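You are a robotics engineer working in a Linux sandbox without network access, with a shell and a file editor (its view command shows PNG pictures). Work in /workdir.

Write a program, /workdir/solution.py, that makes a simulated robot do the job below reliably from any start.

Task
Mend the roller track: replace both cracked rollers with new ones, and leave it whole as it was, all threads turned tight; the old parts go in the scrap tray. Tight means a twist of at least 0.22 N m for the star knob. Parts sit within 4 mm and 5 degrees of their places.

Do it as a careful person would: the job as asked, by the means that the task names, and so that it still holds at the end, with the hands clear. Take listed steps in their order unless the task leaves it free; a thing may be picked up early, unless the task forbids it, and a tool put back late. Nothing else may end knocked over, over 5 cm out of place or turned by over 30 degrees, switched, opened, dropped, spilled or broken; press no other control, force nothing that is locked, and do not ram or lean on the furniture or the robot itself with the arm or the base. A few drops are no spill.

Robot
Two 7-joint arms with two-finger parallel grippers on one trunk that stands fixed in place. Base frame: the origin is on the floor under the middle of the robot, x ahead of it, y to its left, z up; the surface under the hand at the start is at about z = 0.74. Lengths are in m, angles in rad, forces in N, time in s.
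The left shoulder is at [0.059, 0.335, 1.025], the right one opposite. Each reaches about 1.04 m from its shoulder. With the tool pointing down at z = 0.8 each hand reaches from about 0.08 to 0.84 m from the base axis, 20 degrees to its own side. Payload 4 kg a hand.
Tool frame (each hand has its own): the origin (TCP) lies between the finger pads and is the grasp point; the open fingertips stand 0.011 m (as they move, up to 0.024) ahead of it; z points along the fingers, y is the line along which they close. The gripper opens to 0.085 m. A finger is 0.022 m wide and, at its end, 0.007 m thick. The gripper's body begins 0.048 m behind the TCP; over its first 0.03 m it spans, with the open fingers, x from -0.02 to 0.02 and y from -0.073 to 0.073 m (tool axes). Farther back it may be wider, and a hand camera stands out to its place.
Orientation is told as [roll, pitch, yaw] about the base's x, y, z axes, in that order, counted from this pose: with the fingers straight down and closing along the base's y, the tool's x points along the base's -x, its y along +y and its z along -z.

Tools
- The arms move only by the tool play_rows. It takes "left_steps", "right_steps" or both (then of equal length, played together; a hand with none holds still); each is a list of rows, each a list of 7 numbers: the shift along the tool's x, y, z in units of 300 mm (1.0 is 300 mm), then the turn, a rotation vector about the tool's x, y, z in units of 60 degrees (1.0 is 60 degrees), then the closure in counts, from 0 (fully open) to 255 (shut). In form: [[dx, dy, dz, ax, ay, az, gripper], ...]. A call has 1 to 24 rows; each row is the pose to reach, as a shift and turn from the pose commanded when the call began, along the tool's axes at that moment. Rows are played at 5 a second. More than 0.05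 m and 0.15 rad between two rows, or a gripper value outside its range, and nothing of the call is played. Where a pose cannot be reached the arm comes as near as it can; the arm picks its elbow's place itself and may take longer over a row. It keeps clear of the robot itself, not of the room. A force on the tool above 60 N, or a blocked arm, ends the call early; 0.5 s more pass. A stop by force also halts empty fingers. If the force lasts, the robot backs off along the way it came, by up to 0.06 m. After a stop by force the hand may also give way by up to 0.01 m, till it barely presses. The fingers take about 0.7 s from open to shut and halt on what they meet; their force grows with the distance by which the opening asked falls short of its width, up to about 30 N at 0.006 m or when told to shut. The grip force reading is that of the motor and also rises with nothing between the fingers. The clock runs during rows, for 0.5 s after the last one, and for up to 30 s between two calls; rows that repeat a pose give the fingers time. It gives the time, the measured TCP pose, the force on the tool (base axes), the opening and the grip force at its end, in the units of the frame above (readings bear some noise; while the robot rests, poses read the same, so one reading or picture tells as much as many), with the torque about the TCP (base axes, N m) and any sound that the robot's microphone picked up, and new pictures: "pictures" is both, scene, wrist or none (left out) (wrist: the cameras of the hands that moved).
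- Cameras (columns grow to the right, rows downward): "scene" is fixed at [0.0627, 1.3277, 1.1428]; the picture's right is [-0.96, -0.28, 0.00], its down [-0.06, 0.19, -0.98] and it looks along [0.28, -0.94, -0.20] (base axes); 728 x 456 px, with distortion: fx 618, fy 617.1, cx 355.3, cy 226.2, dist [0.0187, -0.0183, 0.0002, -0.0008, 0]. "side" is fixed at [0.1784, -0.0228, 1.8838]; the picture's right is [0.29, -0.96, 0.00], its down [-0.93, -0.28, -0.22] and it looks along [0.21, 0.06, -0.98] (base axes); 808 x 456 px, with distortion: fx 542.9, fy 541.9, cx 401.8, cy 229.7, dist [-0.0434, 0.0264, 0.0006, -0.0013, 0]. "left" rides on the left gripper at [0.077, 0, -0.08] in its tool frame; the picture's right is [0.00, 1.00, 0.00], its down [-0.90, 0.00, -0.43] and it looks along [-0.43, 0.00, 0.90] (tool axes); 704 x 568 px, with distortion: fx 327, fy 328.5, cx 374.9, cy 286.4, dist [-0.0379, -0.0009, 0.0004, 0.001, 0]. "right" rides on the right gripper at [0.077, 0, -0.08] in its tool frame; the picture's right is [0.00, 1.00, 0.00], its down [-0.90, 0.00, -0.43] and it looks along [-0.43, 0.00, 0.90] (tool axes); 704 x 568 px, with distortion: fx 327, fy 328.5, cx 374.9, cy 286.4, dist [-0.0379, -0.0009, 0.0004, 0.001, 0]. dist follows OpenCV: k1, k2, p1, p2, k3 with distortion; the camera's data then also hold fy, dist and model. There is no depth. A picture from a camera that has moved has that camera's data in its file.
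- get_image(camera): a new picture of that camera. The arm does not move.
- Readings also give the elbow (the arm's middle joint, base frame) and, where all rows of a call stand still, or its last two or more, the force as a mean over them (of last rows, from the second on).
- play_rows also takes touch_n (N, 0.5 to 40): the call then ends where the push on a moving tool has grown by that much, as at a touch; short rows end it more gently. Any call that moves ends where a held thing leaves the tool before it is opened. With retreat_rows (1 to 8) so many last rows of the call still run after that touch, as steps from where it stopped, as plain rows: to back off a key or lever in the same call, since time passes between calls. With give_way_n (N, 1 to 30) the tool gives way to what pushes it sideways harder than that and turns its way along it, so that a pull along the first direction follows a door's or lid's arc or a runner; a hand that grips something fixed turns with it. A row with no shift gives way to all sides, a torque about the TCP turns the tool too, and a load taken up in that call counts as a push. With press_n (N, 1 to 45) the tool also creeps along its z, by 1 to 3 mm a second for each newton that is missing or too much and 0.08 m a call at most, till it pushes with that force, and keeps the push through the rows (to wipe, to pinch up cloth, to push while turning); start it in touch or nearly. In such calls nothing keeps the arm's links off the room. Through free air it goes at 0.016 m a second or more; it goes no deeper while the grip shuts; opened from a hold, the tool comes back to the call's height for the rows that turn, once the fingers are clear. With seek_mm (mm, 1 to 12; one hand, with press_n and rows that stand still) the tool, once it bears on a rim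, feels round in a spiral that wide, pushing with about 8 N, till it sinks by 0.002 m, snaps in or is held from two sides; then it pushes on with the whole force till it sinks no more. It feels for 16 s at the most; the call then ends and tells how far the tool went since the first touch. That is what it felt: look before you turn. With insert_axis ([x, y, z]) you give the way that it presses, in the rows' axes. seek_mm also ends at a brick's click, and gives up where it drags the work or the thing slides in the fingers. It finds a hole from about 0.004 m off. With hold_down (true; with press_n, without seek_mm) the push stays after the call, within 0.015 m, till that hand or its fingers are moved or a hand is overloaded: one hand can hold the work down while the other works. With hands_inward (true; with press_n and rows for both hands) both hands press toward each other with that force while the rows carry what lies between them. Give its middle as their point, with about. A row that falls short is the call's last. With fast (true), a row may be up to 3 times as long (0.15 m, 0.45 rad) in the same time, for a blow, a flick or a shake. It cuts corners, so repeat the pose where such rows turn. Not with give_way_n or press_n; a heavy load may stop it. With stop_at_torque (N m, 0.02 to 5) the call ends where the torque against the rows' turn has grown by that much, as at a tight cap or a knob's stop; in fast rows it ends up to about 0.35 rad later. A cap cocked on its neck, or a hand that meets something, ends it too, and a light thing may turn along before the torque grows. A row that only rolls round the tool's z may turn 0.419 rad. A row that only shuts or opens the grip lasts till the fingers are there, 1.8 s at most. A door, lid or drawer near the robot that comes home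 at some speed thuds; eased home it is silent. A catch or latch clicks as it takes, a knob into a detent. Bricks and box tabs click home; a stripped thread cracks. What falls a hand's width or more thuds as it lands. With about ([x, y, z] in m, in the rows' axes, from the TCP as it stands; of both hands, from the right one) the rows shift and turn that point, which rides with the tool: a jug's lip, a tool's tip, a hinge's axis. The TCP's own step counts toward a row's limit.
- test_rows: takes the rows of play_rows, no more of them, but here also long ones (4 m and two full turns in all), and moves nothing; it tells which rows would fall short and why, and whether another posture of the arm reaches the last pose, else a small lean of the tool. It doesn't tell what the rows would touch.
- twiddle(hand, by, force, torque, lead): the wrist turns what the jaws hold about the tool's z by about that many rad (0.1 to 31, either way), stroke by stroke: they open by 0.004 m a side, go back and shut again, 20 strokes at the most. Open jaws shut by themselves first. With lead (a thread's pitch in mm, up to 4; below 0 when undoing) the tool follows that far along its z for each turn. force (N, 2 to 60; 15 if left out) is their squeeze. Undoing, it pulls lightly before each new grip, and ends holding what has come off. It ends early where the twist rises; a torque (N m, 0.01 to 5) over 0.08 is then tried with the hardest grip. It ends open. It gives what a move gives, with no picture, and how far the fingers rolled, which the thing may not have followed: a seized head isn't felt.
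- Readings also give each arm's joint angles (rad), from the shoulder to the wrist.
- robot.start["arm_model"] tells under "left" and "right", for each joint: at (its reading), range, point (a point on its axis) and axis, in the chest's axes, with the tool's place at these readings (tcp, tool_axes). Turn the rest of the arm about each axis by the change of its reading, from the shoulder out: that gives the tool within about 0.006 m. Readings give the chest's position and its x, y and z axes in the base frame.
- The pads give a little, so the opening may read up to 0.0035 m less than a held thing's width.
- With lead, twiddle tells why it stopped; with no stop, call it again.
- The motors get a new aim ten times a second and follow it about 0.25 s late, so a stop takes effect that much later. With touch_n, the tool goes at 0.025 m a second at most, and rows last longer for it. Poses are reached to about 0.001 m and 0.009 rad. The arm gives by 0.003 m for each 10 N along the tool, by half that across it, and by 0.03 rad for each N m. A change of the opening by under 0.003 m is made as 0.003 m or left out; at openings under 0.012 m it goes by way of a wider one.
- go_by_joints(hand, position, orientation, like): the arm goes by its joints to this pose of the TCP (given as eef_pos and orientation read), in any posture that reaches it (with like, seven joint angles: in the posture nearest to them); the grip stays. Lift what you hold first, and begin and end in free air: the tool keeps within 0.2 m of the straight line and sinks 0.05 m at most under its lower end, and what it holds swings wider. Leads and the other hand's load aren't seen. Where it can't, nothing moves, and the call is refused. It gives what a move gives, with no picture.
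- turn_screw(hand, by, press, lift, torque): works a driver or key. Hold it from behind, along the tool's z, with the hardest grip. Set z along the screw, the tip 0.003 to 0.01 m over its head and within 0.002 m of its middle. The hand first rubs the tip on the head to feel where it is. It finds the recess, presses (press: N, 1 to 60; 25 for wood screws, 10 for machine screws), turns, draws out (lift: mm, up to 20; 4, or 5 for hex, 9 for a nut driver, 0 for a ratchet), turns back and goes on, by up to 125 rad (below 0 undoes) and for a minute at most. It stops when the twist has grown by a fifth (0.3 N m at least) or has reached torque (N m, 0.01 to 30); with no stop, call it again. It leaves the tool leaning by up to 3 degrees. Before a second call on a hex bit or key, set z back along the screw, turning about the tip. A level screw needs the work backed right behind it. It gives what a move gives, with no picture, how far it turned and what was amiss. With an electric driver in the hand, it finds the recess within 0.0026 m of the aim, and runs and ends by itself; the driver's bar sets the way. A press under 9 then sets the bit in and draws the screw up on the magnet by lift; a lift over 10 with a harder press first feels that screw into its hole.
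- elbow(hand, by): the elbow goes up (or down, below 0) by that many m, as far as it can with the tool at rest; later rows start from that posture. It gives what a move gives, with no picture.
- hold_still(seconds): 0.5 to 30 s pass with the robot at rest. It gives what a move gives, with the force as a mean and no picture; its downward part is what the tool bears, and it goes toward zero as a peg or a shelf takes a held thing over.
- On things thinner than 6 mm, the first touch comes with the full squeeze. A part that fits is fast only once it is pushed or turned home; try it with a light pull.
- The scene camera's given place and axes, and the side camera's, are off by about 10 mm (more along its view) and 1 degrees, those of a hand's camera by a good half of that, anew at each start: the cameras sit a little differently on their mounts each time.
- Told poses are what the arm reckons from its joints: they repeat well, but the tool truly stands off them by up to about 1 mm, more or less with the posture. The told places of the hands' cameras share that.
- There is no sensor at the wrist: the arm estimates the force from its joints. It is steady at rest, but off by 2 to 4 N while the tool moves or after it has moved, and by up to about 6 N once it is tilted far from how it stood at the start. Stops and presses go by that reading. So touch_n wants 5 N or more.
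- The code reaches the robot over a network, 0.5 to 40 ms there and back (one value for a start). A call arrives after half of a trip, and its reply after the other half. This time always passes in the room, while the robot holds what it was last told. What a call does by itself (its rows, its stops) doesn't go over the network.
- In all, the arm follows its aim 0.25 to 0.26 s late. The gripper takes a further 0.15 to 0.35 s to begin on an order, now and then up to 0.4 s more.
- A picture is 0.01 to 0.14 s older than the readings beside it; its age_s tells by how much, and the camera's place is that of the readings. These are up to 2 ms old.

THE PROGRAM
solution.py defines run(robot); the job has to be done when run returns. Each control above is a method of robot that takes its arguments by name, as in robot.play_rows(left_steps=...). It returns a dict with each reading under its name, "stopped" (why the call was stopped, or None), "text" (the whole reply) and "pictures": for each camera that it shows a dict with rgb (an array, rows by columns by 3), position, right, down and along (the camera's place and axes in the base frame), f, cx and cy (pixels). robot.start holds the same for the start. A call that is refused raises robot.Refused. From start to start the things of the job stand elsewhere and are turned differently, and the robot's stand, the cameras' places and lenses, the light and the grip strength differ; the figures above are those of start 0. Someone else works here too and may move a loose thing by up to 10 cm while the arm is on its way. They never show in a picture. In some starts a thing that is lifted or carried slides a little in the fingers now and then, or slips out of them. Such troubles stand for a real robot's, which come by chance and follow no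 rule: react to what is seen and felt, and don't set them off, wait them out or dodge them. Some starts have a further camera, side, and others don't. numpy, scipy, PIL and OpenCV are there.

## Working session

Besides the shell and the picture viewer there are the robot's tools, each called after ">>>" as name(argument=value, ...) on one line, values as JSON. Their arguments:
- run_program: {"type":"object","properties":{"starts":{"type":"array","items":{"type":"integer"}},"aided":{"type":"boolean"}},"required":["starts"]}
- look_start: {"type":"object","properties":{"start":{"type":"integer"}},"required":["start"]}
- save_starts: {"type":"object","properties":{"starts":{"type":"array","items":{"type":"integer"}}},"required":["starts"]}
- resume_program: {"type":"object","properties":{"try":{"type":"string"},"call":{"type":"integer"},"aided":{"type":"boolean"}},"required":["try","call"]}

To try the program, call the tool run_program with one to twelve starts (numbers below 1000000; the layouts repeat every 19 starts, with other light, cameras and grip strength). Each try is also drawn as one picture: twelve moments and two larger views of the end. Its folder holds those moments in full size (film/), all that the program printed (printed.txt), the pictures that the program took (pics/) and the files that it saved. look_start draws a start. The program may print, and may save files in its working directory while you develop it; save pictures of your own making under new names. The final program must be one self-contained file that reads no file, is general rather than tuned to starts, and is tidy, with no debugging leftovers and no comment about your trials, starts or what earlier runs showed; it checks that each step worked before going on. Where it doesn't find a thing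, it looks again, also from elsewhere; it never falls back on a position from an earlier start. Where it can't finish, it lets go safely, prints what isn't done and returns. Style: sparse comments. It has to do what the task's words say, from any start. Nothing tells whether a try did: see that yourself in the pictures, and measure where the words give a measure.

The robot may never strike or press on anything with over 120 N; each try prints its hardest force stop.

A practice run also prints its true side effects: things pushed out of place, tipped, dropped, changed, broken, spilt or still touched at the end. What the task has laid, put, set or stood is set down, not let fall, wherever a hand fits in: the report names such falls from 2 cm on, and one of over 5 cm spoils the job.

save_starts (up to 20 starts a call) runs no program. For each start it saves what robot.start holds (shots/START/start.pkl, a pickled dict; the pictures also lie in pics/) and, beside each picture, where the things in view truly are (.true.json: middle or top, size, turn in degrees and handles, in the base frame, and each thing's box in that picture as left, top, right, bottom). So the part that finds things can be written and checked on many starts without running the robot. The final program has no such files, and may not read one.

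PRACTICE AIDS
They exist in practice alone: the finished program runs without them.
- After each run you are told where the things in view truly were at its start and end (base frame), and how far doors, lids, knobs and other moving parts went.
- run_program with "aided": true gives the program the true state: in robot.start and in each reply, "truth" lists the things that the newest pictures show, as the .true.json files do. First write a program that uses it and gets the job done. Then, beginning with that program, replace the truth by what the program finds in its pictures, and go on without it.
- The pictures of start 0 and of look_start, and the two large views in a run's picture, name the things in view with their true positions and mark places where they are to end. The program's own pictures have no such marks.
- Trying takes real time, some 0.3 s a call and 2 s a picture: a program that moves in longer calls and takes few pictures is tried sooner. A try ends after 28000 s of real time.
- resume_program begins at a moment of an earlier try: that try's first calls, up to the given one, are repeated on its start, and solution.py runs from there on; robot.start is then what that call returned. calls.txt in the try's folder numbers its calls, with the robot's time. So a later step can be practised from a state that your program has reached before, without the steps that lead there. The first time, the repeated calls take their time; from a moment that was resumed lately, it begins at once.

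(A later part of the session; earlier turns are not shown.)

```bash
cd /workdir && ls && cat build.sh && cat src/10_base.py src/20_vision.py
```

```text
__pycache__
a1.py
build.sh
dev.py
ex1.py
ex10.py
ex2.py
ex3.py
ex4.py
ex5.py
ex6.py
ex7.py
ex8.py
ex9.py
eyes013.pkl
fix0L.npy
fix0left.npy
fix0right.npy
fix14left.npy
fix14right.npy
fix16left.npy
fix16right.npy
fix3left.npy
fix3right.npy
lib0.py
m1.py
mont.py
pics
q.py
runs
shots
solution.py
src
start0
summ.py
t1.py
t10.py
t11.py
t12.py
t2.py
t3.py
t4.py
t5.py
t6.py
t7.py
t8.py
t9.py
tail.py
vis0.py
vis1.py
#!/bin/sh
cd /workdir; cat src/[0-9]*.py "$@" > solution.py; python3 -m py_compile solution.py && wc -l solution.py
"""Mends the roller track: knobs and rails off, cracked rollers out, new ones in, rails and knobs back on."""
import collections
import functools
import itertools

import cv2
import numpy as np
from scipy.ndimage import maximum_filter1d
from scipy.spatial.transform import Rotation

X, Y, Z = np.eye(3)
DEG = np.pi / 180
TABLE = 0.74


def rot(vector):
    return Rotation.from_rotvec(vector).as_matrix()


def rotvec(R):
    return Rotation.from_matrix(R).as_rotvec()


def norm(v):
    return np.linalg.norm(v, axis=-1)


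def unit(v):
    return v / (norm(v)[..., None] + 1e-12)


def wrap(angle, period=2 * np.pi):
    return (angle + period / 2) % period - period / 2


def heading(v):
    return np.arctan2(v[1], v[0])


def tip(a, b):
    """The rotation vector of the shortest turn from direction a to direction b."""
    axis = np.cross(a, b)
    return unit(axis) * np.arctan2(norm(axis), a @ b)


class Pose:
    def __init__(self, p=np.zeros(3), R=np.eye(3)):
        self.p, self.R = np.array(p, float), R

    def __call__(self, points):
        return points @ self.R.T + self.p

    def __matmul__(self, other):
        return Pose(self(other.p), self.R @ other.R)

    def __add__(self, shift):
        return Pose(self.p + shift, self.R)

    @property
    def inv(self):
        return Pose(-self.p @ self.R, self.R.T)

    def nudged(self, twist):
        return self @ Pose(twist[:3], rot(twist[3:]))


def level(p, yaw=0.0):
    return Pose(p, rot(yaw * Z))


# ---------------------------------------------------------------- shapes and pictures

def box(half, centre=(0, 0, 0)):
    return np.array(list(itertools.product((-1, 1), repeat=3))) * half + centre


def circle(radius, centre, count=24):
    a = np.arange(count) * 2 * np.pi / count
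    return np.c_[radius * np.cos(a), radius * np.sin(a), 0 * a] + centre


def drum(radius, low, high, x=0.0, y=0.0, count=24):
    return np.vstack([circle(radius, (x, y, low), count), circle(radius, (x, y, high), count)])


MOUNT = Pose([0.077, 0, -0.08], rot(-25.5 * DEG * Y) @ rot(90 * DEG * Z))


def fingertip(width):
    """How far the fingertips stand ahead of the TCP."""
    return np.interp(width, (0.0, 0.03, 0.05, 0.07, 0.085), (0.024, 0.0228, 0.021, 0.016, 0.011))


class View:
    """A picture of a hand camera with the pose it was taken from."""

    def __init__(self, picture, tcp, width, eye):
        self.rgb = picture['rgb'].astype(np.float32)
        self.focus, self.centre = np.array([picture['f'], picture['fy']]), np.array([picture['cx'], picture['cy']])
        self.dist, self.tcp, self.width, self.eye = picture['dist'], tcp, width, eye
        self.update()

    def update(self):
        self.camera = self.tcp @ self.eye.mount
        self.clear = np.zeros(self.rgb.shape[:2], np.uint8)
        self.clear[4:-4, 4:-4] = 1
        inner, end = self.width / 2 - 0.001, fingertip(self.width)
        finger = box((0.012, 0.0065, 0.02), (0, inner + 0.0065, end - 0.019))
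        link = np.vstack([box((0.013, 0.01, 0.001), (0, inner + 0.01, end - 0.034)), box((0.019, 0.028, 0.001), (0, 0.047, -0.052))])
        for part in (finger, link, finger * (1, -1, 1), link * (1, -1, 1)):
            cv2.fillConvexPoly(self.clear, cv2.convexHull(self.project(self.tcp(part)).astype(np.int32)), 0)
        self.clear[510:] = 0

    def project(self, points, camera=None):
        c = (camera or self.camera).inv(points)
        x, y = (np.clip(c[..., i] / np.maximum(c[..., 2], 1e-3), -1.8, 1.8) for i in (0, 1))
        k1, k2, p1, p2, k3 = self.dist
        r2 = np.minimum(x * x + y * y, 3)
        g = 1 + r2 * (k1 + r2 * (k2 + r2 * k3))
        bent = x * g + 2 * p1 * x * y + p2 * (r2 + 2 * x * x), y * g + p1 * (r2 + 2 * y * y) + 2 * p2 * x * y
        return np.stack(bent, -1) * self.focus + self.centre

    def sample(self, uv, image=None):
        uv = uv.astype(np.float32).reshape(len(uv), -1, 2)
        return cv2.remap(self.rgb if image is None else image, uv, None, cv2.INTER_LINEAR)

    def sees(self, uv):
        return self.sample(uv, self.clear).reshape(uv.shape[:-1]) > 0

    def cover(self, things):
        """The pixels that shapes at their poses cover."""
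        mask = np.zeros_like(self.clear)
        for shape, pose in things:
            for piece in shape.pieces:
                cv2.fillConvexPoly(mask, cv2.convexHull(self.project(pose(piece)).round().astype(np.int32)), 1)
        return mask > 0


class Eye:
    """What is known of one hand camera: its mount and the colour that a roller has in it."""

    def __init__(self):
        self.mount, self.cream = MOUNT, np.full(3, 200.0)


def ramp(value, zero, one):
    return np.clip((value - zero) / (one - zero), 0, 1)


def likeness(colour, rgb, eye):
    """How much each pixel looks like the colour, from 0 to 1."""
    r, g, b = np.moveaxis(np.log((rgb + 6) / (eye.cream + 6)), -1, 0)
    light, yellow, red = (r + g + b) / 3, (r + g) / 2 - b, r - g
    if colour == 'blue':
        return ramp(yellow, -0.2, -0.45) * ramp(light, -2.3, -1.9)
    if colour == 'red':
        return ramp(red, 0.35, 0.65) * ramp(red - yellow, 0, 0.2)
    if colour == 'khaki':
        return ramp(yellow, 0.05, 0.09) * ramp(red, 0.25, 0.15) * ramp(light, -1.6, -1.2)
    if colour == 'black':
        return ramp(light, -0.6, -1.1) * ramp(abs(yellow + 0.06), 0.4, 0.2)
    cream = ramp(yellow, -0.05, -0.015) * ramp(yellow, 0.12, 0.08) * ramp(light, -1.4, -0.8)
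    return cream + (0.5 - cream) * ramp(np.median(rgb, -1), 244, 253)


class Shape:
    """A union of convex pieces of one colour, with round holes (centre, radius) in faces across its z."""

    def __init__(self, colour, pieces, holes=()):
        self.colour, self.pieces, self.holes = colour, pieces, holes
        self.contrast = 0.2 if colour == 'black' else 0.07

    def outline(self, view, pose):
        """Points of the silhouette in the shape's frame, and its direction at each."""
        in_tool, eye = view.tcp.inv @ pose, view.eye.mount.p

        def flat(points):
            rays = in_tool(points) - eye
            return rays[:, :2] / np.maximum(rays[:, 2:], 0.01)

        rings = [piece[cv2.convexHull(np.float32(flat(piece)), returnPoints=False)[:, 0]] for piece in self.pieces]
        lines = []
        for ring in rings:
            sides = np.roll(ring, -1, 0) - ring
            ends = np.r_[0, np.cumsum(norm(sides))]
            at = np.linspace(0, ends[-1], int(np.clip(ends[-1] / 0.002, 40, 200)), endpoint=False) + 1e-4
            k = np.searchsorted(ends, at) - 1
            points = ring[k] + unit(sides[k]) * (at - ends[k])[:, None]
            keep = np.ones(len(points), bool)
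            for other in (flat(r) for r in rings if r is not ring):
                edge, to = np.roll(other, -1, 0) - other, flat(points)[:, None] - other
                keep &= (edge[:, 0] * to[..., 1] - edge[:, 1] * to[..., 0]).min(1) < -1e-6
            lines.append((points[keep], unit(sides[k])[keep]))
        for centre, radius in self.holes:
            facing = unit(in_tool.inv(eye) - centre)[2] * np.sign(centre[2])
            if facing > 0.5:
                rim = circle(radius, 0, 16)
                lines.append((rim + centre, unit(np.cross(rim, Z)) * -np.sign(centre[2])))
        return tuple(np.vstack(part) for part in zip(*lines))

    def edges(self, view, pose, reach):
        """For each visible silhouette point the nearby edge: point, pixel, normal, whether there is one, its step."""
        points, along = self.outline(view, pose)
        uv = view.project(pose(points))
        along = unit(view.project(pose(points + 1e-4 * along)) - uv)
        out = np.c_[along[:, 1], -along[:, 0]]
        seen = view.sees(uv - 3 * out) & view.sees(uv + 3 * out)
        points, uv, along, out = points[seen], uv[seen], along[seen], out[seen]
        if not len(points):
            return points, uv, out, seen[seen], points[:, 0]
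        s = np.arange(-reach - 4, reach + 4.1, 0.5)
        line = uv[:, None] + s[:, None] * out[:, None]
        rgb = np.mean([view.sample(line + k * along[:, None]) for k in (-2, -1, 0, 1, 2)], 0)
        like = likeness(self.colour, (rgb[:, :-4] + rgb[:, 2:-2] + rgb[:, 4:]) / 3, view.eye)
        step = norm(rgb[:, 10:-6] - rgb[:, 6:-10]) / (norm(rgb[:, 8:-8]) + 60)
        strength = np.sqrt(step) * like[:, :-12] * (1.3 - like[:, 12:]) * view.sees(line)[:, 8:-8]
        rows = np.arange(len(points))
        k = np.argmax(strength * np.exp(-0.5 * (s[8:-8] / (reach + 1)) ** 2), 1)
        window = rgb[rows[:, None], k[:, None] + np.arange(3, 14)]
        slope = np.maximum(np.diff((window * (window[:, -1:] - window[:, :1])).sum(2), axis=1), 0) ** 2
        offset = s[k + 8] + slope @ np.arange(-2.25, 2.3, 0.5) / (slope.sum(1) + 1e-9)
        found = (strength[rows, k] > 0.04) & (step[rows, k] > self.contrast / 3)
        return points, uv + offset[:, None] * out, out, found, step[rows, k]

    def match(self, view, pose):
        """The share of the visible silhouette that lies on clear edges."""
        points, uv, out, found, step = self.edges(view, pose, 4)
        near = ramp(abs(((view.project(pose(points)) - uv) * out).sum(1)), 2.5, 1.2)
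        return (found * near * ramp(step, 0, self.contrast)).sum() / (len(points) + 5)

    def fit(self, views, pose, doubt, axes=None, reaches=(16, 8, 4, 3)):
        """The pose at which the silhouette lies best on the edges; doubt bounds the shift and turn along the axes."""
        axes, x = pose.R if axes is None else axes, np.zeros(6)

        def moved(x):
            return Pose(pose.p + axes @ (x * doubt)[:3], rot(axes @ (x * doubt)[3:]) @ pose.R)

        def misfit(x):
            at = moved(x)
            return np.concatenate([((view.project(at(p[ok])) - uv[ok]) * out[ok]).sum(1) for view, p, uv, out, ok in edges])

        for reach in reaches:
            edges = [(view, *self.edges(view, moved(x), reach)[:4]) for view in views]
            x = solve(misfit, x, reach / 5)
        return moved(x)

    def search(self, views, centre, radius, known=(), count=3):
        """Level poses near the centre and at its height where the footprint has the colour and its border hasn't."""
        size = norm(np.vstack(self.pieces)[:, :2]).max()
        cell = 0.002 if size < 0.05 else 0.004
        half, cells = int(size / cell) + 5, int((radius + size) / cell)
        steps = np.arange(-cells, cells + 1) * cell
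        grid = np.dstack([*np.meshgrid(steps, steps), np.zeros((len(steps),) * 2)]) + centre
        top = from_above(views, self.colour, grid + np.vstack(self.pieces)[:, 2].mean() * Z, known)
        best, yaws = np.full(top.shape, -9.0), np.zeros(top.shape)
        for yaw in np.arange(-90, 90, 180 if size < 0.05 else 3) * DEG:
            inside = np.zeros((2 * half + 1,) * 2, np.uint8)
            for piece in self.pieces:
                cv2.fillConvexPoly(inside, cv2.convexHull(np.int32(16 * (level(0 * Z, yaw)(piece)[:, :2] / cell + half))), 1, shift=4)
            border = cv2.dilate(inside, np.ones((7, 7))) - inside
            score = cv2.filter2D(top, -1, inside / inside.sum() - 0.7 * border / border.sum(), borderType=cv2.BORDER_CONSTANT)
            best, yaws = np.maximum(best, score), np.where(score > best, yaw, yaws)
        best[norm(grid - centre) > radius] = -9
        found = []
        for _ in range(count):
            k = np.unravel_index(best.argmax(), best.shape)
            if best[k] > 0.25:
                found.append(level(grid[k], yaws[k]))
                best[norm(found[-1].inv(grid) / (max(size / 2, 0.025), 0.025, 1)) < 1] = -9
        return found

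    def fill(self, view, pose):
        """How much of the shape has its colour."""
        pixels = view.rgb[view.cover([(self, pose)]) & (view.clear > 0)]
        return likeness(self.colour, pixels, view.eye).sum() / (len(pixels) + 50)

    def rating(self, views, pose):
        """How well all the views bear out that the shape is at the pose, from 0 to 1."""
        marks = [self.match(view, pose) * min(1, self.fill(view, pose) / 0.5) for view in views]
        return (np.mean(marks) + min(marks)) / 2


class Cylinder(Shape):
    """A cylinder along x whose end faces have another colour."""

    def __init__(self, colour, radius, half):
        super().__init__(colour, [drum(radius, -half, half)[:, (2, 0, 1)]])
        self.radius, self.half = radius, half

    def outline(self, view, pose):
        eye = pose.inv(view.camera.p)[1:]
        spread = np.arccos(min(self.radius / norm(eye), 0.9))
        side, end = np.linspace(-0.97, 0.97, 80), np.linspace(-0.9, 0.9, 20)
        x, a = np.r_[side, end * 0 + 1, -side, end * 0 - 1], np.r_[side * 0 - 1, end, side * 0 + 1, -end]
        onward = np.where(abs(x) == 1, x, 0)
        along, a = np.where(abs(a) == 1, -a, 0), heading(eye) + spread * a
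        return (np.c_[self.half * x, self.radius * np.cos(a), self.radius * np.sin(a)],
                np.c_[along, -onward * np.sin(a), onward * np.cos(a)])


def from_above(views, colour, grid, known):
    """How much the points of a grid look like the colour, from -1 to 1; 0 where they are hidden."""
    total, count = 0, 0
    for view in views:
        uv = view.project(grid)
        seen = view.sample(uv, view.clear * ~view.cover(known)) > 0
        total, count = total + seen * (2 * likeness(colour, view.sample(uv), view.eye) - 1), count + seen
    return np.float32(total / np.maximum(count, 1))


def solve(misfit, x, scale):
    """Robust least squares on pixel gaps, linear about x, with a unit prior on x."""
    gaps, steps = misfit(x), np.eye(len(x))
    slopes = np.array([misfit(x + 1e-3 * step) - gaps for step in steps]).T / 1e-3
    change = np.zeros(len(x))
    for width in np.geomspace(5 * scale, scale, 12):
        weighted = slopes.T / (width ** 2 + (gaps + slopes @ change) ** 2)
        change = -np.linalg.solve(weighted @ slopes + 4 * steps, weighted @ gaps + 4 * x)
    return x + change


def star_bar(turn, tip=0.0201, valley=0.0162, low=0.002, high=0.0135):
    a = np.array([-30, -12, -6, 0, 6, 12, 30]) * DEG
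    radius = (tip + valley) / 2 + (tip - valley) / 2 * np.cos(6 * a)
    lobe = np.c_[radius * np.cos(a + turn), radius * np.sin(a + turn), 0 * a]
    return np.vstack([sign * lobe + z * Z for sign in (-1, 1) for z in (low, high)])


def tray_wall(half, z, corner=0.012):
    return np.vstack([circle(corner, c, 12) for c in box((half[0] - corner, half[1] - corner, 0), z * Z)[::2]])


ROLLER_RADIUS, RAIL_HALF, KNOB_HALF = 0.015, np.array([0.16, 0.0105, 0.013]), 0.0145
RAIL_HOLES = [(np.array([x, 0, z]), 0.0046) for x in (-0.104, 0, 0.104) for z in (-0.012, 0.012)]
RAIL_SEATS = [level((x, 0, 0.065), 90 * DEG) for x in (-0.1, 0.1)]
KNOB_SEATS = [level((x, 0, 0.0925)) for x in (-0.1, 0.1)]
ROLLER_SEATS = [level((0, (k - 2.5) * 0.052, 0.042)) for k in range(6)]
ROLLER = Cylinder('cream', ROLLER_RADIUS, 0.0875)
RAIL = Shape('blue', [box(RAIL_HALF)], RAIL_HOLES)
BOTH_RAILS = Shape('blue', [seat(box(RAIL_HALF)) for seat in RAIL_SEATS])
KNOB = Shape('black', [star_bar(k * 60 * DEG) for k in range(3)] + [drum(0.0095, -KNOB_HALF, 0.003)])
TRAY = Shape('red', [np.vstack([tray_wall((0.135, 0.07), 0.035), tray_wall((0.13, 0.065), 0)])])
CRADLE = Shape('khaki', [box((0.106, 0.056, 0.0025), 0.0025 * Z)] + [box((0.006, 0.06, 0.016), (x, 0, 0.016)) for x in (-0.1, 0.1)])


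def calibrate(views, track):
    """Fits the camera's mount and the track's pose together to the seated rails; returns the track's pose."""
    eye, x = views[0].eye, np.zeros(10)
    doubt = np.array([0.008, 0.008, 0.008, 0.02, 0.02, 0.02, 0.02, 0.02, 0.003, 0.03])

    def poses(x):
        x = x * doubt
        return MOUNT.nudged(x[:6]), track.nudged(np.r_[x[6:9], 0, 0, x[9]])

    def misfit(x):
        mount, at = poses(x)
        return np.concatenate([((view.project(at(p), view.tcp @ mount) - uv) * out).sum(1) for view, p, uv, out in edges])

    for reach in (24, 12, 6, 3, 3):
        edges = []
        for view, seat in itertools.product(views, RAIL_SEATS):
            p, uv, out, ok, _ = RAIL.edges(view, poses(x)[1] @ seat, reach)
            ok &= (reach > 6) | (p[:, 2] > -0.0129)
            edges.append((view, seat(p[ok]), uv[ok], out[ok]))
        x = solve(misfit, x, reach / 5)
        eye.mount, at = poses(x)
        for view in views:
            view.update()
    tops = at(np.array([seat((x, 0, 0.013)) for seat in ROLLER_SEATS for x in np.linspace(-0.06, 0.06, 20)]))
    pixels = np.vstack([view.sample(uv)[view.sees(uv), 0] for view in views for uv in [view.project(tops)]])
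    pixels = pixels[pixels.max(1) < 250] + 1
    if len(pixels):
        eye.cream = np.median(pixels / pixels.mean(1, keepdims=True), 0) * np.median(pixels)
    return at


def crack_score(views, pose):
    """How dark the darkest thin line along a roller's upper side is, against the surface beside it."""
    along, a = np.meshgrid(np.linspace(-0.06, 0.06, 61), np.linspace(-55, 55, 56) * DEG)
    normals = np.dstack([0 * a, np.sin(a), np.cos(a)])
    points = pose(ROLLER_RADIUS * normals + along[..., None] * X)
    scores = []
    for view in views:
        uv = view.project(points)
        seen = view.sees(uv) & ((unit(view.camera.p - points) * (normals @ pose.R.T)).sum(-1) > 0.5)
        grey = np.log(view.sample(uv).mean(-1) + 6)
        dark = cv2.morphologyEx(grey, cv2.MORPH_BLACKHAT, np.ones((13, 1))) * seen
        if seen.mean() > 0.6:
            scores.append(np.median(dark.max(0)))
    return np.median(scores or [0])
```

```bash
cd /workdir && cat src/30_arm.py src/40_things.py
```

```text
# ---------------------------------------------------------------- the arms

DOWN = np.diag([-1.0, 1.0, -1.0])
UPPER_ARM, FOREARM, HAND = 0.421, 0.314, 0.31
NEAREST, FARTHEST = 0.3, 0.703
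OPEN, SHUT = 0.085, 0.0


def downward(p, yaw, lean=0 * Z):
    return Pose(p, rot(lean) @ rot(yaw * Z) @ DOWN)


def yaw_and_lean(pose):
    lean = tip(-Z, pose.R[:, 2])
    return heading((rot(-lean) @ pose.R @ DOWN)[:, 0]), lean


def backed(pose, distance):
    return pose + -distance * pose.R[:, 2]


def hand_points(opening):
    """Points on the fingers, the gripper's body, the wrist and the camera, in the tool frame."""
    end, inner = fingertip(opening), opening / 2
    points = []
    for back, half, thick in ((0, 0.011, 0.007), (0.012, 0.011, 0.011), (0.025, 0.011, 0.016), (0.036, 0.014, 0.026), (0.047, 0.016, 0.034)):
        points += [(x, side * y, end - back) for x in (-half, 0, half) for y in (inner, inner + thick) for side in (-1, 1)]
    for z, half, wide in ((-0.046, 0.022, min(inner + 0.046, 0.076)), (-0.07, 0.03, 0.076)):
        points += [(x, y, z) for x in (-half, half) for y in np.linspace(-wide, wide, 7)]
    wrist = [circle(0.055, z * Z, 8) for z in (-0.11, -0.19, -0.27, -0.35)]
    return np.vstack([points, *wrist, box((0.026, 0.026, 0.02), (0.08, 0, -0.088))])


class Arm:
    """One arm, with its poses told in the frame of the track."""

    def __init__(self, robot, side):
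        self.robot, self.side, self.sign = robot, side, 1 if side == 'left' else -1
        self.eye, self.reply, self.opening = Eye(), robot.start, OPEN
        self.load, self.hold, self.resting = None, None, False
        self.set_frame(level(TABLE * Z))

    def set_frame(self, frame):
        self.frame, self.shoulder = frame, frame.inv(np.array([0.06, 0.33 * self.sign, 1.025]))
        self.read(self.reply)
        self.aim = self.tcp

    def read(self, reply):
        def value(name):
            return np.array(reply[f'{self.side}_{name}'], float)

        self.reply = reply
        self.tcp = self.frame.inv @ Pose(value('eef_pos'), Rotation.from_euler('xyz', value('orientation')).as_matrix() @ DOWN)
        self.elbow, self.width, self.twist = self.frame.inv(value('elbow')), float(value('gripper_width')), value('moment')[2]

    def look(self):
        return View(self.robot.get_image(camera=self.side)['pictures'][self.side], self.tcp, self.width, self.eye)

    def top_elbow(self, p, R):
        span = p - HAND * R[..., 2] - self.shoulder
        reach, out = norm(span)[..., None], unit(span)
        along = (reach ** 2 + UPPER_ARM ** 2 - FOREARM ** 2) / (2 * reach)
        return self.shoulder + along * out + np.sqrt(np.maximum(UPPER_ARM ** 2 - along ** 2, 0)) * unit(Z - out[..., 2:] * out)

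    def posture(self, p, R, elbow=None):
        """Distance from shoulder to wrist, bend of the wrist and its roll; by default with the elbow on top."""
        wrist = p - HAND * R[..., 2]
        forearm = np.einsum('...i,...ij->...j', unit(wrist - (self.top_elbow(p, R) if elbow is None else elbow)), R)
        return norm(wrist - self.shoulder), np.arccos(forearm[..., 2]), np.arctan2(forearm[..., 1], forearm[..., 0])

    def strain(self, p, R):
        """How awkward tool poses are for the arm; infinite where they are out of its reach."""
        reach, bend, roll = self.posture(p, R)
        cost = ramp(reach, 0.66, FARTHEST) + ramp(reach, 0.35, NEAREST) + ramp(bend, 0.4, 0.1) + 0.5 * ramp(abs(roll), 1.2, 2.9)
        return np.where((reach > NEAREST) & (reach < FARTHEST) & (bend < 1.9) & (abs(roll) < 2.9), cost, np.inf)

    def easy_yaw(self, p):
        return heading(p - self.shoulder) + np.pi

    def within_reach(self, pose):
        span = pose.p - HAND * pose.R[:, 2] - self.shoulder
        reach = np.clip(norm(span), NEAREST, FARTHEST + 0.005)
        return pose + (np.sqrt(max(reach ** 2 - span[2] ** 2, 0)) - norm(span[:2])) * unit(span * (1, 1, 0))

    def path(self, target):
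        """A straight way to the target that turns the way round which keeps the wrist within its range."""
        start = self.tcp
        (yaw, lean), (end_yaw, end_lean) = yaw_and_lean(start), yaw_and_lean(target)
        spin, swing = wrap(end_yaw - yaw), wrap(self.easy_yaw(target.p) - self.easy_yaw(start.p))
        if max(abs(spin), abs(swing)) > 0.2:
            due = swing + self.posture(target.p, target.R)[2] - self.posture(start.p, start.R, self.elbow)[2]
            spin = due + wrap(spin - due)
        count = int(max(norm(target.p - start.p) / 0.03, (abs(spin) + norm(end_lean - lean)) / 0.13)) + 2
        return [downward(start.p + t * (target.p - start.p), yaw + t * spin, lean + t * (end_lean - lean)) for t in np.linspace(0, 1, count)]

    def play(self, poses, opening=None, **options):
        """Plays one row a pose; returns why the arm stopped early, if it did."""
        self.opening, self.resting = self.opening if opening is None else opening, False
        for i in range(0, len(poses), 24):
            steps = [self.aim.inv @ pose for pose in poses[i:i + 24]]
            rows = np.array([[*step.p / 0.3, *rotvec(step.R) / (60 * DEG), 255 - 3000 * self.opening] for step in steps])
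            self.read(self.robot.play_rows(**{self.side + '_steps': np.round(rows, 6).tolist()}, **options))
            stopped = self.reply['stopped'] or ('out of reach' if 'out of reach' in self.reply['text'] else None)
            self.aim = self.tcp if stopped or 'press_n' in options else poses[i:i + 24][-1]
            if stopped:
                return stopped
        return None

    def follow(self, poses, opening=None, step=0.04, turn=0.14, **options):
        rows = []
        for a, b in zip([self.aim] + poses, poses):
            twist = rotvec(a.R.T @ b.R)
            count = int(max(norm(b.p - a.p) / step, norm(twist) / turn)) + 1
            rows += [Pose(a.p + t * (b.p - a.p), a.R @ rot(t * twist)) for t in np.arange(1, count + 1) / count]
        return self.play(rows, opening, **options)

    def move(self, target, opening=None, step=0.02, **options):
        """A short straight move, measured from where the tool truly stands."""
        self.aim = self.tcp
        return self.follow([target, target], opening, step, **options)

    def settle(self, target):
        for _ in range(4):
            if norm(target.p - self.tcp.p) > 0.0003 or norm(rotvec(target.R @ self.tcp.R.T)) > 0.003:
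                self.move(target)

    def grip(self, opening):
        self.play([self.aim], opening)
        return self.width

    def raise_elbow(self):
        if self.top_elbow(self.tcp.p, self.tcp.R)[2] - self.elbow[2] > 0.02:
            self.read(self.robot.elbow(hand=self.side, by=0.3))
            self.aim = self.tcp


# ---------------------------------------------------------------- the things on the table, in the frame of the track

TABLE_TOP = np.array([(-0.215, -0.62), (0.485, 0.63)])
WALL_Y, FINGER_ROOM = -0.65, 0.01
Grasp = collections.namedtuple('Grasp', 'pose width cost firm')


def solid(centre, half, rounding=0.0, turn=0 * Z):
    return Pose(centre, rot(turn)), np.array(half), rounding


def gap(points, solids, most=0.03):
    """The distance of points from the nearest of some rounded boxes."""
    least = np.full(points.shape[:-1], most)
    for pose, half, rounding in solids:
        extent = abs(pose.R) @ half + rounding + most
        near = (abs(points[..., 2] - pose.p[2]) < extent[2]) & (abs(points[..., 1] - pose.p[1]) < extent[1])
        q = abs(pose.inv(points[near])) - half
        least[near] = np.minimum(least[near], norm(np.maximum(q, 0)) + np.minimum(q.max(-1), 0) - rounding)
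    return least


def grasp(point, bite, width, cost, firm, lean=0, spin=0, roll=0):
    """A hold in a part's frame: the fingertips pass the point by the bite, leaning about the line they close along."""
    R = rot(roll * DEG * X) @ rot(spin * DEG * Z) @ rot(lean * DEG * Y) @ DOWN
    return Grasp(Pose(point + (bite - fingertip(width)) * R[:, 2], R), width, cost, firm)


def both_ways(*values):
    return sorted({sign * value for value in values for sign in (-1, 1)})


def turns(*vectors):
    """Every product of one turn from each list of rotation vectors, given in degrees."""
    return [Pose(R=functools.reduce(np.matmul, [rot(v * DEG) for v in each])) for each in itertools.product(*vectors)]


class Thing:
    shape, solids = None, ()

    def __init__(self, pose):
        self.pose, self.lost = pose, False

    def obstacles(self, pose=None):
        return [((pose or self.pose) @ at, half, rounding) for at, half, rounding in self.solids]


class Bench(Thing):
    """The track's fixed frame and the space of the leaflet behind it."""
    solids = [piece for x in (-0.1, 0.1) for piece in (
        solid((x, 0, 0.026), (0.01, 0.16, 0.026)), solid((x, 0, 0), (0.012, 0.182, 0.006)),
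        solid((x, 0, 0.04), (0, 0, 0.047), 0.003), solid((0, 1.55 * x, 0), (0.1, 0.003, 0.025)))]
    solids += [solid((0.35, 0, 0.062), (0.11, 0.31, 0.17), turn=36 * DEG * Y), solid((0.35, 0, 0), (0.15, 0.33, 0.03))]


class Tray(Thing):
    shape, fair = TRAY, 0.5
    solids = [solid((0, 0, 0), (0.13, 0.065, 0.004))] + [piece for side in (-1, 1) for piece in (
        solid((0, side * 0.067, 0), (0.135, 0.003, 0.035)), solid((side * 0.132, 0, 0), (0.003, 0.07, 0.035)))]


class Cradle(Thing):
    shape, fair = CRADLE, 0.3
    solids = [solid((0, 0, 0), (0.106, 0.056, 0.005))] + [solid((x, 0, 0), (0.006, 0.06, 0.032)) for x in (-0.1, 0.1)]


class Part(Thing):
    """A thing that gets carried. Subclasses give its body, its grasps, the turns that leave it alike and how it may lie."""
    fair, sure = 0.55, 0.75

    def __init__(self, pose, name):
        super().__init__(pose)
        self.seat, self.name, self.views, self.laid = pose, name, [], True

    def alike(self, pose=None):
        return [(pose or self.pose) @ turn for turn in self.symmetries]

    def axis(self, pose):
        return pose(np.linspace(-self.length / 2, self.length / 2, 9)[:, None] * X)

    def lowest(self, pose):
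        return pose(self.body)[:, 2].min()

    def on_seat(self, within=0.0035):
        return min(norm(self.axis(pose) - self.axis(self.seat)).max() for pose in self.alike()) < within

    def refit(self, views, pose):
        return self.shape.fit(views, pose, self.doubt)

    def best_fit(self, views, pose):
        return self.refit(views, pose)


class Roller(Part):
    shape, length = ROLLER, 0.2
    solids = [solid((0, 0, 0), (0.076, 0, 0), 0.0146), solid((0, 0, 0), (0.102, 0, 0), 0.004)]
    body = np.vstack([circle(0.0146 if abs(x) < 0.09 else 0.004, x * Z, 8) for x in np.r_[-0.106, np.linspace(-0.086, 0.086, 13), 0.106]])[:, (2, 0, 1)]
    symmetries = turns([0 * Z, 180 * Z], [a * X for a in (0, -15, 15, -30, 30)])
    postures, doubt = [Pose()], np.array([0.01, 0.01, 0.015, 0, 0.12, 0.08])
    grasps = [grasp(x * X, bite, 0.0292, abs(x) * 25 + (0.0095 - bite) * 150, abs(x) < 0.04, lean)
              for x in both_ways(0, 0.03, 0.06) for lean in both_ways(0, 15, 30) for bite in (0.0095, 0.005)]


class Rail(Part):
    shape, length = RAIL, 0.3
    solids = [solid((0, 0, 0), RAIL_HALF)]
    body = np.array(list(itertools.product(np.linspace(-0.16, 0.16, 21), (-0.0105, 0, 0.0105), (-0.013, 0.013))))
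    symmetries = [Pose()]
    postures, doubt = turns([0 * X, 90 * X]), np.array([0.01, 0.01, 0.015, 0.3, 0.12, 0.05])
    grasps = [grasp(x * X, bite, 0.021, abs(x) * 40 + (0.009 - bite) * 150, abs(x) < 0.04, lean, spin)
              for x in both_ways(0, 0.03, 0.07, 0.11, 0.145) for lean in both_ways(0, 10, 20, 30, 35, 40)
              for spin in (0, 180) for bite in (0.009, 0.003) if abs(x) < 0.04 or lean in (-20, 0, 20)]


class Knob(Part):
    shape, length = KNOB, 0.0
    solids = [solid((0, 0, 0), (0.011, 0.011, 0.006), 0.0085)]
    body = np.vstack([drum(0.02, 0.002, KNOB_HALF, count=8), circle(0.0095, -KNOB_HALF * Z, 8), -KNOB_HALF * Z])
    symmetries = turns([a * Z for a in range(0, 360, 60)])
    postures = (turns([a * Z for a in (0, 20, 40)], [0 * X, 180 * X])
                + turns([a * Z for a in range(0, 360, 30)], [62 * X, 110 * X]))
    doubt = np.array([0.005, 0.005, 0.008, 0.15, 0.15, 0.25])
    grasps = [grasp(0.0075 * Z, bite, width, (0.016 - bite) * 100 + spin / 60, spin == 0 and abs(lean) <= 30, lean, spin)
              for spin, width in ((0, 0.0352), (30, 0.04)) for lean in both_ways(0, 10, 20, 30, 45, 60, 75, 90)
              for bite in (0.016, 0.011, 0.006)]
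    grasps += [grasp((0.01 * np.cos(lean * DEG) - 0.011 * abs(np.sin(lean * DEG))) * Z, 0.01, 0.019, 1, False, lean, spin)
               for lean in both_ways(115, 125, 135, 150, 180) for spin in (0, 30)]
    tight, turning = True, None

    def on_stud(self):
        return (abs(self.pose.p - self.seat.p - 0.004 * Z) < (0.004, 0.004, 0.009)).all() and self.pose.R[2, 2] > 0.95

    def best_fit(self, views, pose):
        fits = [self.refit(views, pose @ spin) for spin in turns([a * Z for a in (0, 20, -20)])]
        return max(fits, key=lambda fit: self.shape.rating(views, fit))
```

```bash
cd /workdir && cat src/50_scene.py
```

```text
# ---------------------------------------------------------------- getting about and finding things

LOOKOUTS = [np.array([x, y, 0.02]) for x in (-0.05, 0.2) for y in (-0.45, -0.25, 0, 0.25, 0.45) if x < 0.1 or y]


class Retry(Exception):
    """A step went wrong in a way that another look may mend."""


class Failed(Exception):
    pass


class Scene:
    def __init__(self, robot):
        self.robot, self.things = robot, [Bench(Pose())]
        self.arms = Arm(robot, 'left'), Arm(robot, 'right')

    def obstacles(self, without=None):
        return [piece for thing in self.things if thing is not without and not thing.lost for piece in thing.obstacles()]

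    def rise(self, arm, poses, margin, floor, opening=0.0):
        """How far each tool pose must be raised for the hand and its load to clear everything."""
        points = hand_points(max(opening, arm.width))
        if arm.load:
            points = np.vstack([points, arm.hold(arm.load.body)])
        cloud, solids = np.array([pose(points) for pose in poses]), self.obstacles(arm.load)
        rise, tight = np.maximum(floor - cloud[..., 2].min(1), 0), np.ones(len(poses), bool)
        while tight.any():
            tight[tight] = gap(cloud[tight] + rise[tight, None, None] * Z, solids, 2 * margin).min(1) < margin
            rise += 0.004 * tight
        return rise

    def check_grip(self, arm, stopped=None):
        if arm.load and (arm.grip(SHUT) if stopped else arm.width) < 0.012:
            arm.load.pose, arm.load.lost, arm.load = level((arm.tcp @ arm.hold).p), True, None
            arm.move(arm.tcp + 0.04 * Z)
            self.robot.hold_still(seconds=2)
            raise Retry('it slipped out')

    def route(self, arm, target, opening=None):
        """Takes the hand to the target, no higher over things than is safe."""
        for margin in (0.015, 0.03, 0.05) if arm.load else (0.028, 0.045, 0.06):
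            path = [arm.within_reach(pose) for pose in arm.path(target)]
            rise = maximum_filter1d(self.rise(arm, path, margin, 0.03 + margin, opening or 0), 3)
            arm.aim = arm.tcp
            stopped = arm.follow([pose + up * Z for pose, up in zip(path, rise)] + [target], opening)
            self.check_grip(arm, stopped)
            arm.raise_elbow()
            if norm(arm.tcp.p - target.p) < 0.01 and norm(rotvec(arm.tcp.R.T @ target.R)) < 0.05:
                return
        raise Retry('the hand did not get there')

    def rest(self, arm):
        if not arm.resting:
            home = np.array([arm.shoulder[0] + 0.36, 0.45 * arm.sign, 0.34])
            self.route(arm, downward(home, arm.easy_yaw(home)))
            arm.resting = True

    def travel(self, arm, target, opening=None):
        self.rest(self.arms[arm is self.arms[0]])
        self.route(arm, target, opening)

    def arm_near(self, point, arm=None):
        return arm if arm and arm.sign * point[1] > -0.2 else self.arms[int(point[1] < 0.05)]

    def view(self, arm, point, offset, yaw, lean=0 * Z):
        """A picture with the point at the offset in the tool frame; the hand leans further where reach demands it."""
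        inward = unit(np.cross(Z, arm.shoulder - point))
        for extra in sorted(np.arange(-14, 15) * 0.05, key=abs):
            pose = downward(point, yaw, lean + extra * inward) @ Pose(-np.array(offset))
            pose += max(WALL_Y + 0.02 - pose(hand_points(OPEN))[:, 1].min(), 0) * Y
            pose += self.rise(arm, [pose], 0.028, 0.06, OPEN)[0] * Z
            if NEAREST + 0.02 < arm.posture(pose.p, pose.R)[0] < FARTHEST - 0.01:
                break
        self.travel(arm, arm.within_reach(pose), OPEN)
        arm.play([arm.aim])
        return arm.look()

    def two_views(self, arm, point, distance, yaw=None, pitch=0.0):
        yaw = arm.easy_yaw(point) + (0 if yaw is None else wrap(yaw - arm.easy_yaw(point), np.pi))
        across = rot(yaw * Z) @ Y
        sides = sorted((-1, 1), key=lambda side: side * across @ (arm.tcp.p - point))
        return [self.view(arm, point, (0.01, side * (0.06 + 0.15 * distance), distance), yaw, -pitch * across) for side in sides]

    def candidates(self, part, views, centre, radius):
        """Poses near the centre at which the views show such a part that isn't one of the others, best first."""
        others = [thing for thing in self.things if thing is not part and thing.shape is part.shape and not thing.lost]
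        known, taken = [(thing.shape, thing.pose) for thing in others], [s for thing in others for s in thing.obstacles()]
        guesses = [guess for z in (0.016, 0.07) for guess in part.shape.search(views, np.r_[centre[:2], z], radius, known)]
        poses = [part.refit(views, guess @ posture) for guess in guesses for posture in part.postures]
        found = []
        for mark, pose in sorted(((part.shape.rating(views, pose), pose) for pose in poses), key=lambda pair: -pair[0]):
            on_table = (TABLE_TOP[0] < pose.p[:2]).all() and (pose.p[:2] < TABLE_TOP[1]).all() and -0.01 < part.lowest(pose) < 0.1
            if on_table and mark > 0.3 and np.mean(gap(part.axis(pose), taken) < 0) < 0.3:
                found.append((mark, pose))
                taken += part.obstacles(pose)
        return found

    def sightings(self, part):
        """Places where the part may be, from ever wider looks."""
        near = part.pose.p
        if not part.lost:
            yield part.pose
        for centre in [np.r_[near[:2], 0.02]] + sorted(LOOKOUTS, key=lambda lookout: norm(lookout - near)):
            views = self.two_views(self.arm_near(centre), centre, 0.24)
            yield from (pose for _, pose in self.candidates(part, views, centre, 0.27)[:3])

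    def locate(self, part, arm=None):
        """Measures the part's pose from two close views, searching for it where it isn't found."""
        for guess in self.sightings(part):
            for _ in range(3):
                arm = self.arm_near(guess.p, arm)
                views = self.two_views(arm, guess.p, 0.1, *((heading(guess.R[:, 0]), 0) if part.length else (None, 0.3)))
                pose = part.best_fit(views, guess)
                mark = part.shape.rating(views, pose)
                if mark < part.sure or part.lost:
                    mark, pose = max([(mark, pose)] + self.candidates(part, views, guess.p, 0.12), key=lambda pair: pair[0])
                if mark > part.fair and norm(pose.p - guess.p) < 0.04:
                    part.pose, part.views, part.lost = pose + max(-part.lowest(pose), 0) * Z, views, False
                    return
                if mark < 0.35:
                    break
                guess = pose
        raise Failed(f'the {part.name} was not found')

    def locate_fixture(self, thing):
        """Finds the tray or the cradle."""
        for centre in [thing.pose.p] + sorted(LOOKOUTS, key=lambda lookout: norm(lookout - thing.pose.p)):
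            views = self.two_views(self.arm_near(centre), centre, 0.24)
            for guess in thing.shape.search(views, centre * (1, 1, 0), 0.27):
                pose = thing.shape.fit(views, guess, np.array([0.01, 0.01, 0, 0, 0, 0.08]))
                if thing.shape.rating(views, pose) > thing.fair:
                    thing.pose, thing.lost = pose, False
                    return True
        return False

    def find_track(self):
        views = [View(self.robot.start['pictures'][arm.side], arm.tcp, arm.width, arm.eye) for arm in self.arms]
        self.things[0].lost = True
        for y in (0, -0.2, 0.2, None):
            for guess in BOTH_RAILS.search(views, 0.5 * X, 0.4, count=1):
                fits = [BOTH_RAILS.fit([view], guess, np.array([0.01, 0.01, 0.005, 0.01, 0.01, 0.03])) for view in views]
                if max(BOTH_RAILS.rating([view], fit) for view, fit in zip(views, fits)) > 0.5:
                    for arm in self.arms:
                        arm.set_frame(arm.frame @ guess)
                    self.things[0].lost = False
                    return
            if y is not None:
                views = self.two_views(self.arm_near(y * Y), np.array([0.5, y, 0.06]), 0.28)
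        raise Failed('the track was not found')

    def calibrate(self, arm):
        """Looks at the track from all sides to tie the arm and its camera to it; returns each roller's crack score."""
        inward, quarter = unit(np.cross(Z, arm.shoulder)), arm.sign * np.pi / 2
        views = [self.view(arm, np.array([x, y, 0.065]), (0.02, 0, distance), yaw, lean * inward) for x, y, distance, yaw, lean in (
            (0, 0, 0.19, 0, 0), (-0.1, 0.05, 0.11, quarter, 0), (0, -0.05, 0.14, quarter, 0.3),
            (0, 0, 0.19, np.pi, 0), (0.1, 0, 0.11, -quarter, 0), (-0.05, 0, 0.12, -quarter, 0.3))]
        track = calibrate(views, Pose())
        if np.median([BOTH_RAILS.match(view, track) for view in views]) < 0.6:
            raise Failed('the track could not be measured')
        arm.set_frame(arm.frame @ track)
        return np.array([crack_score(views, track @ seat) for seat in ROLLER_SEATS])
```

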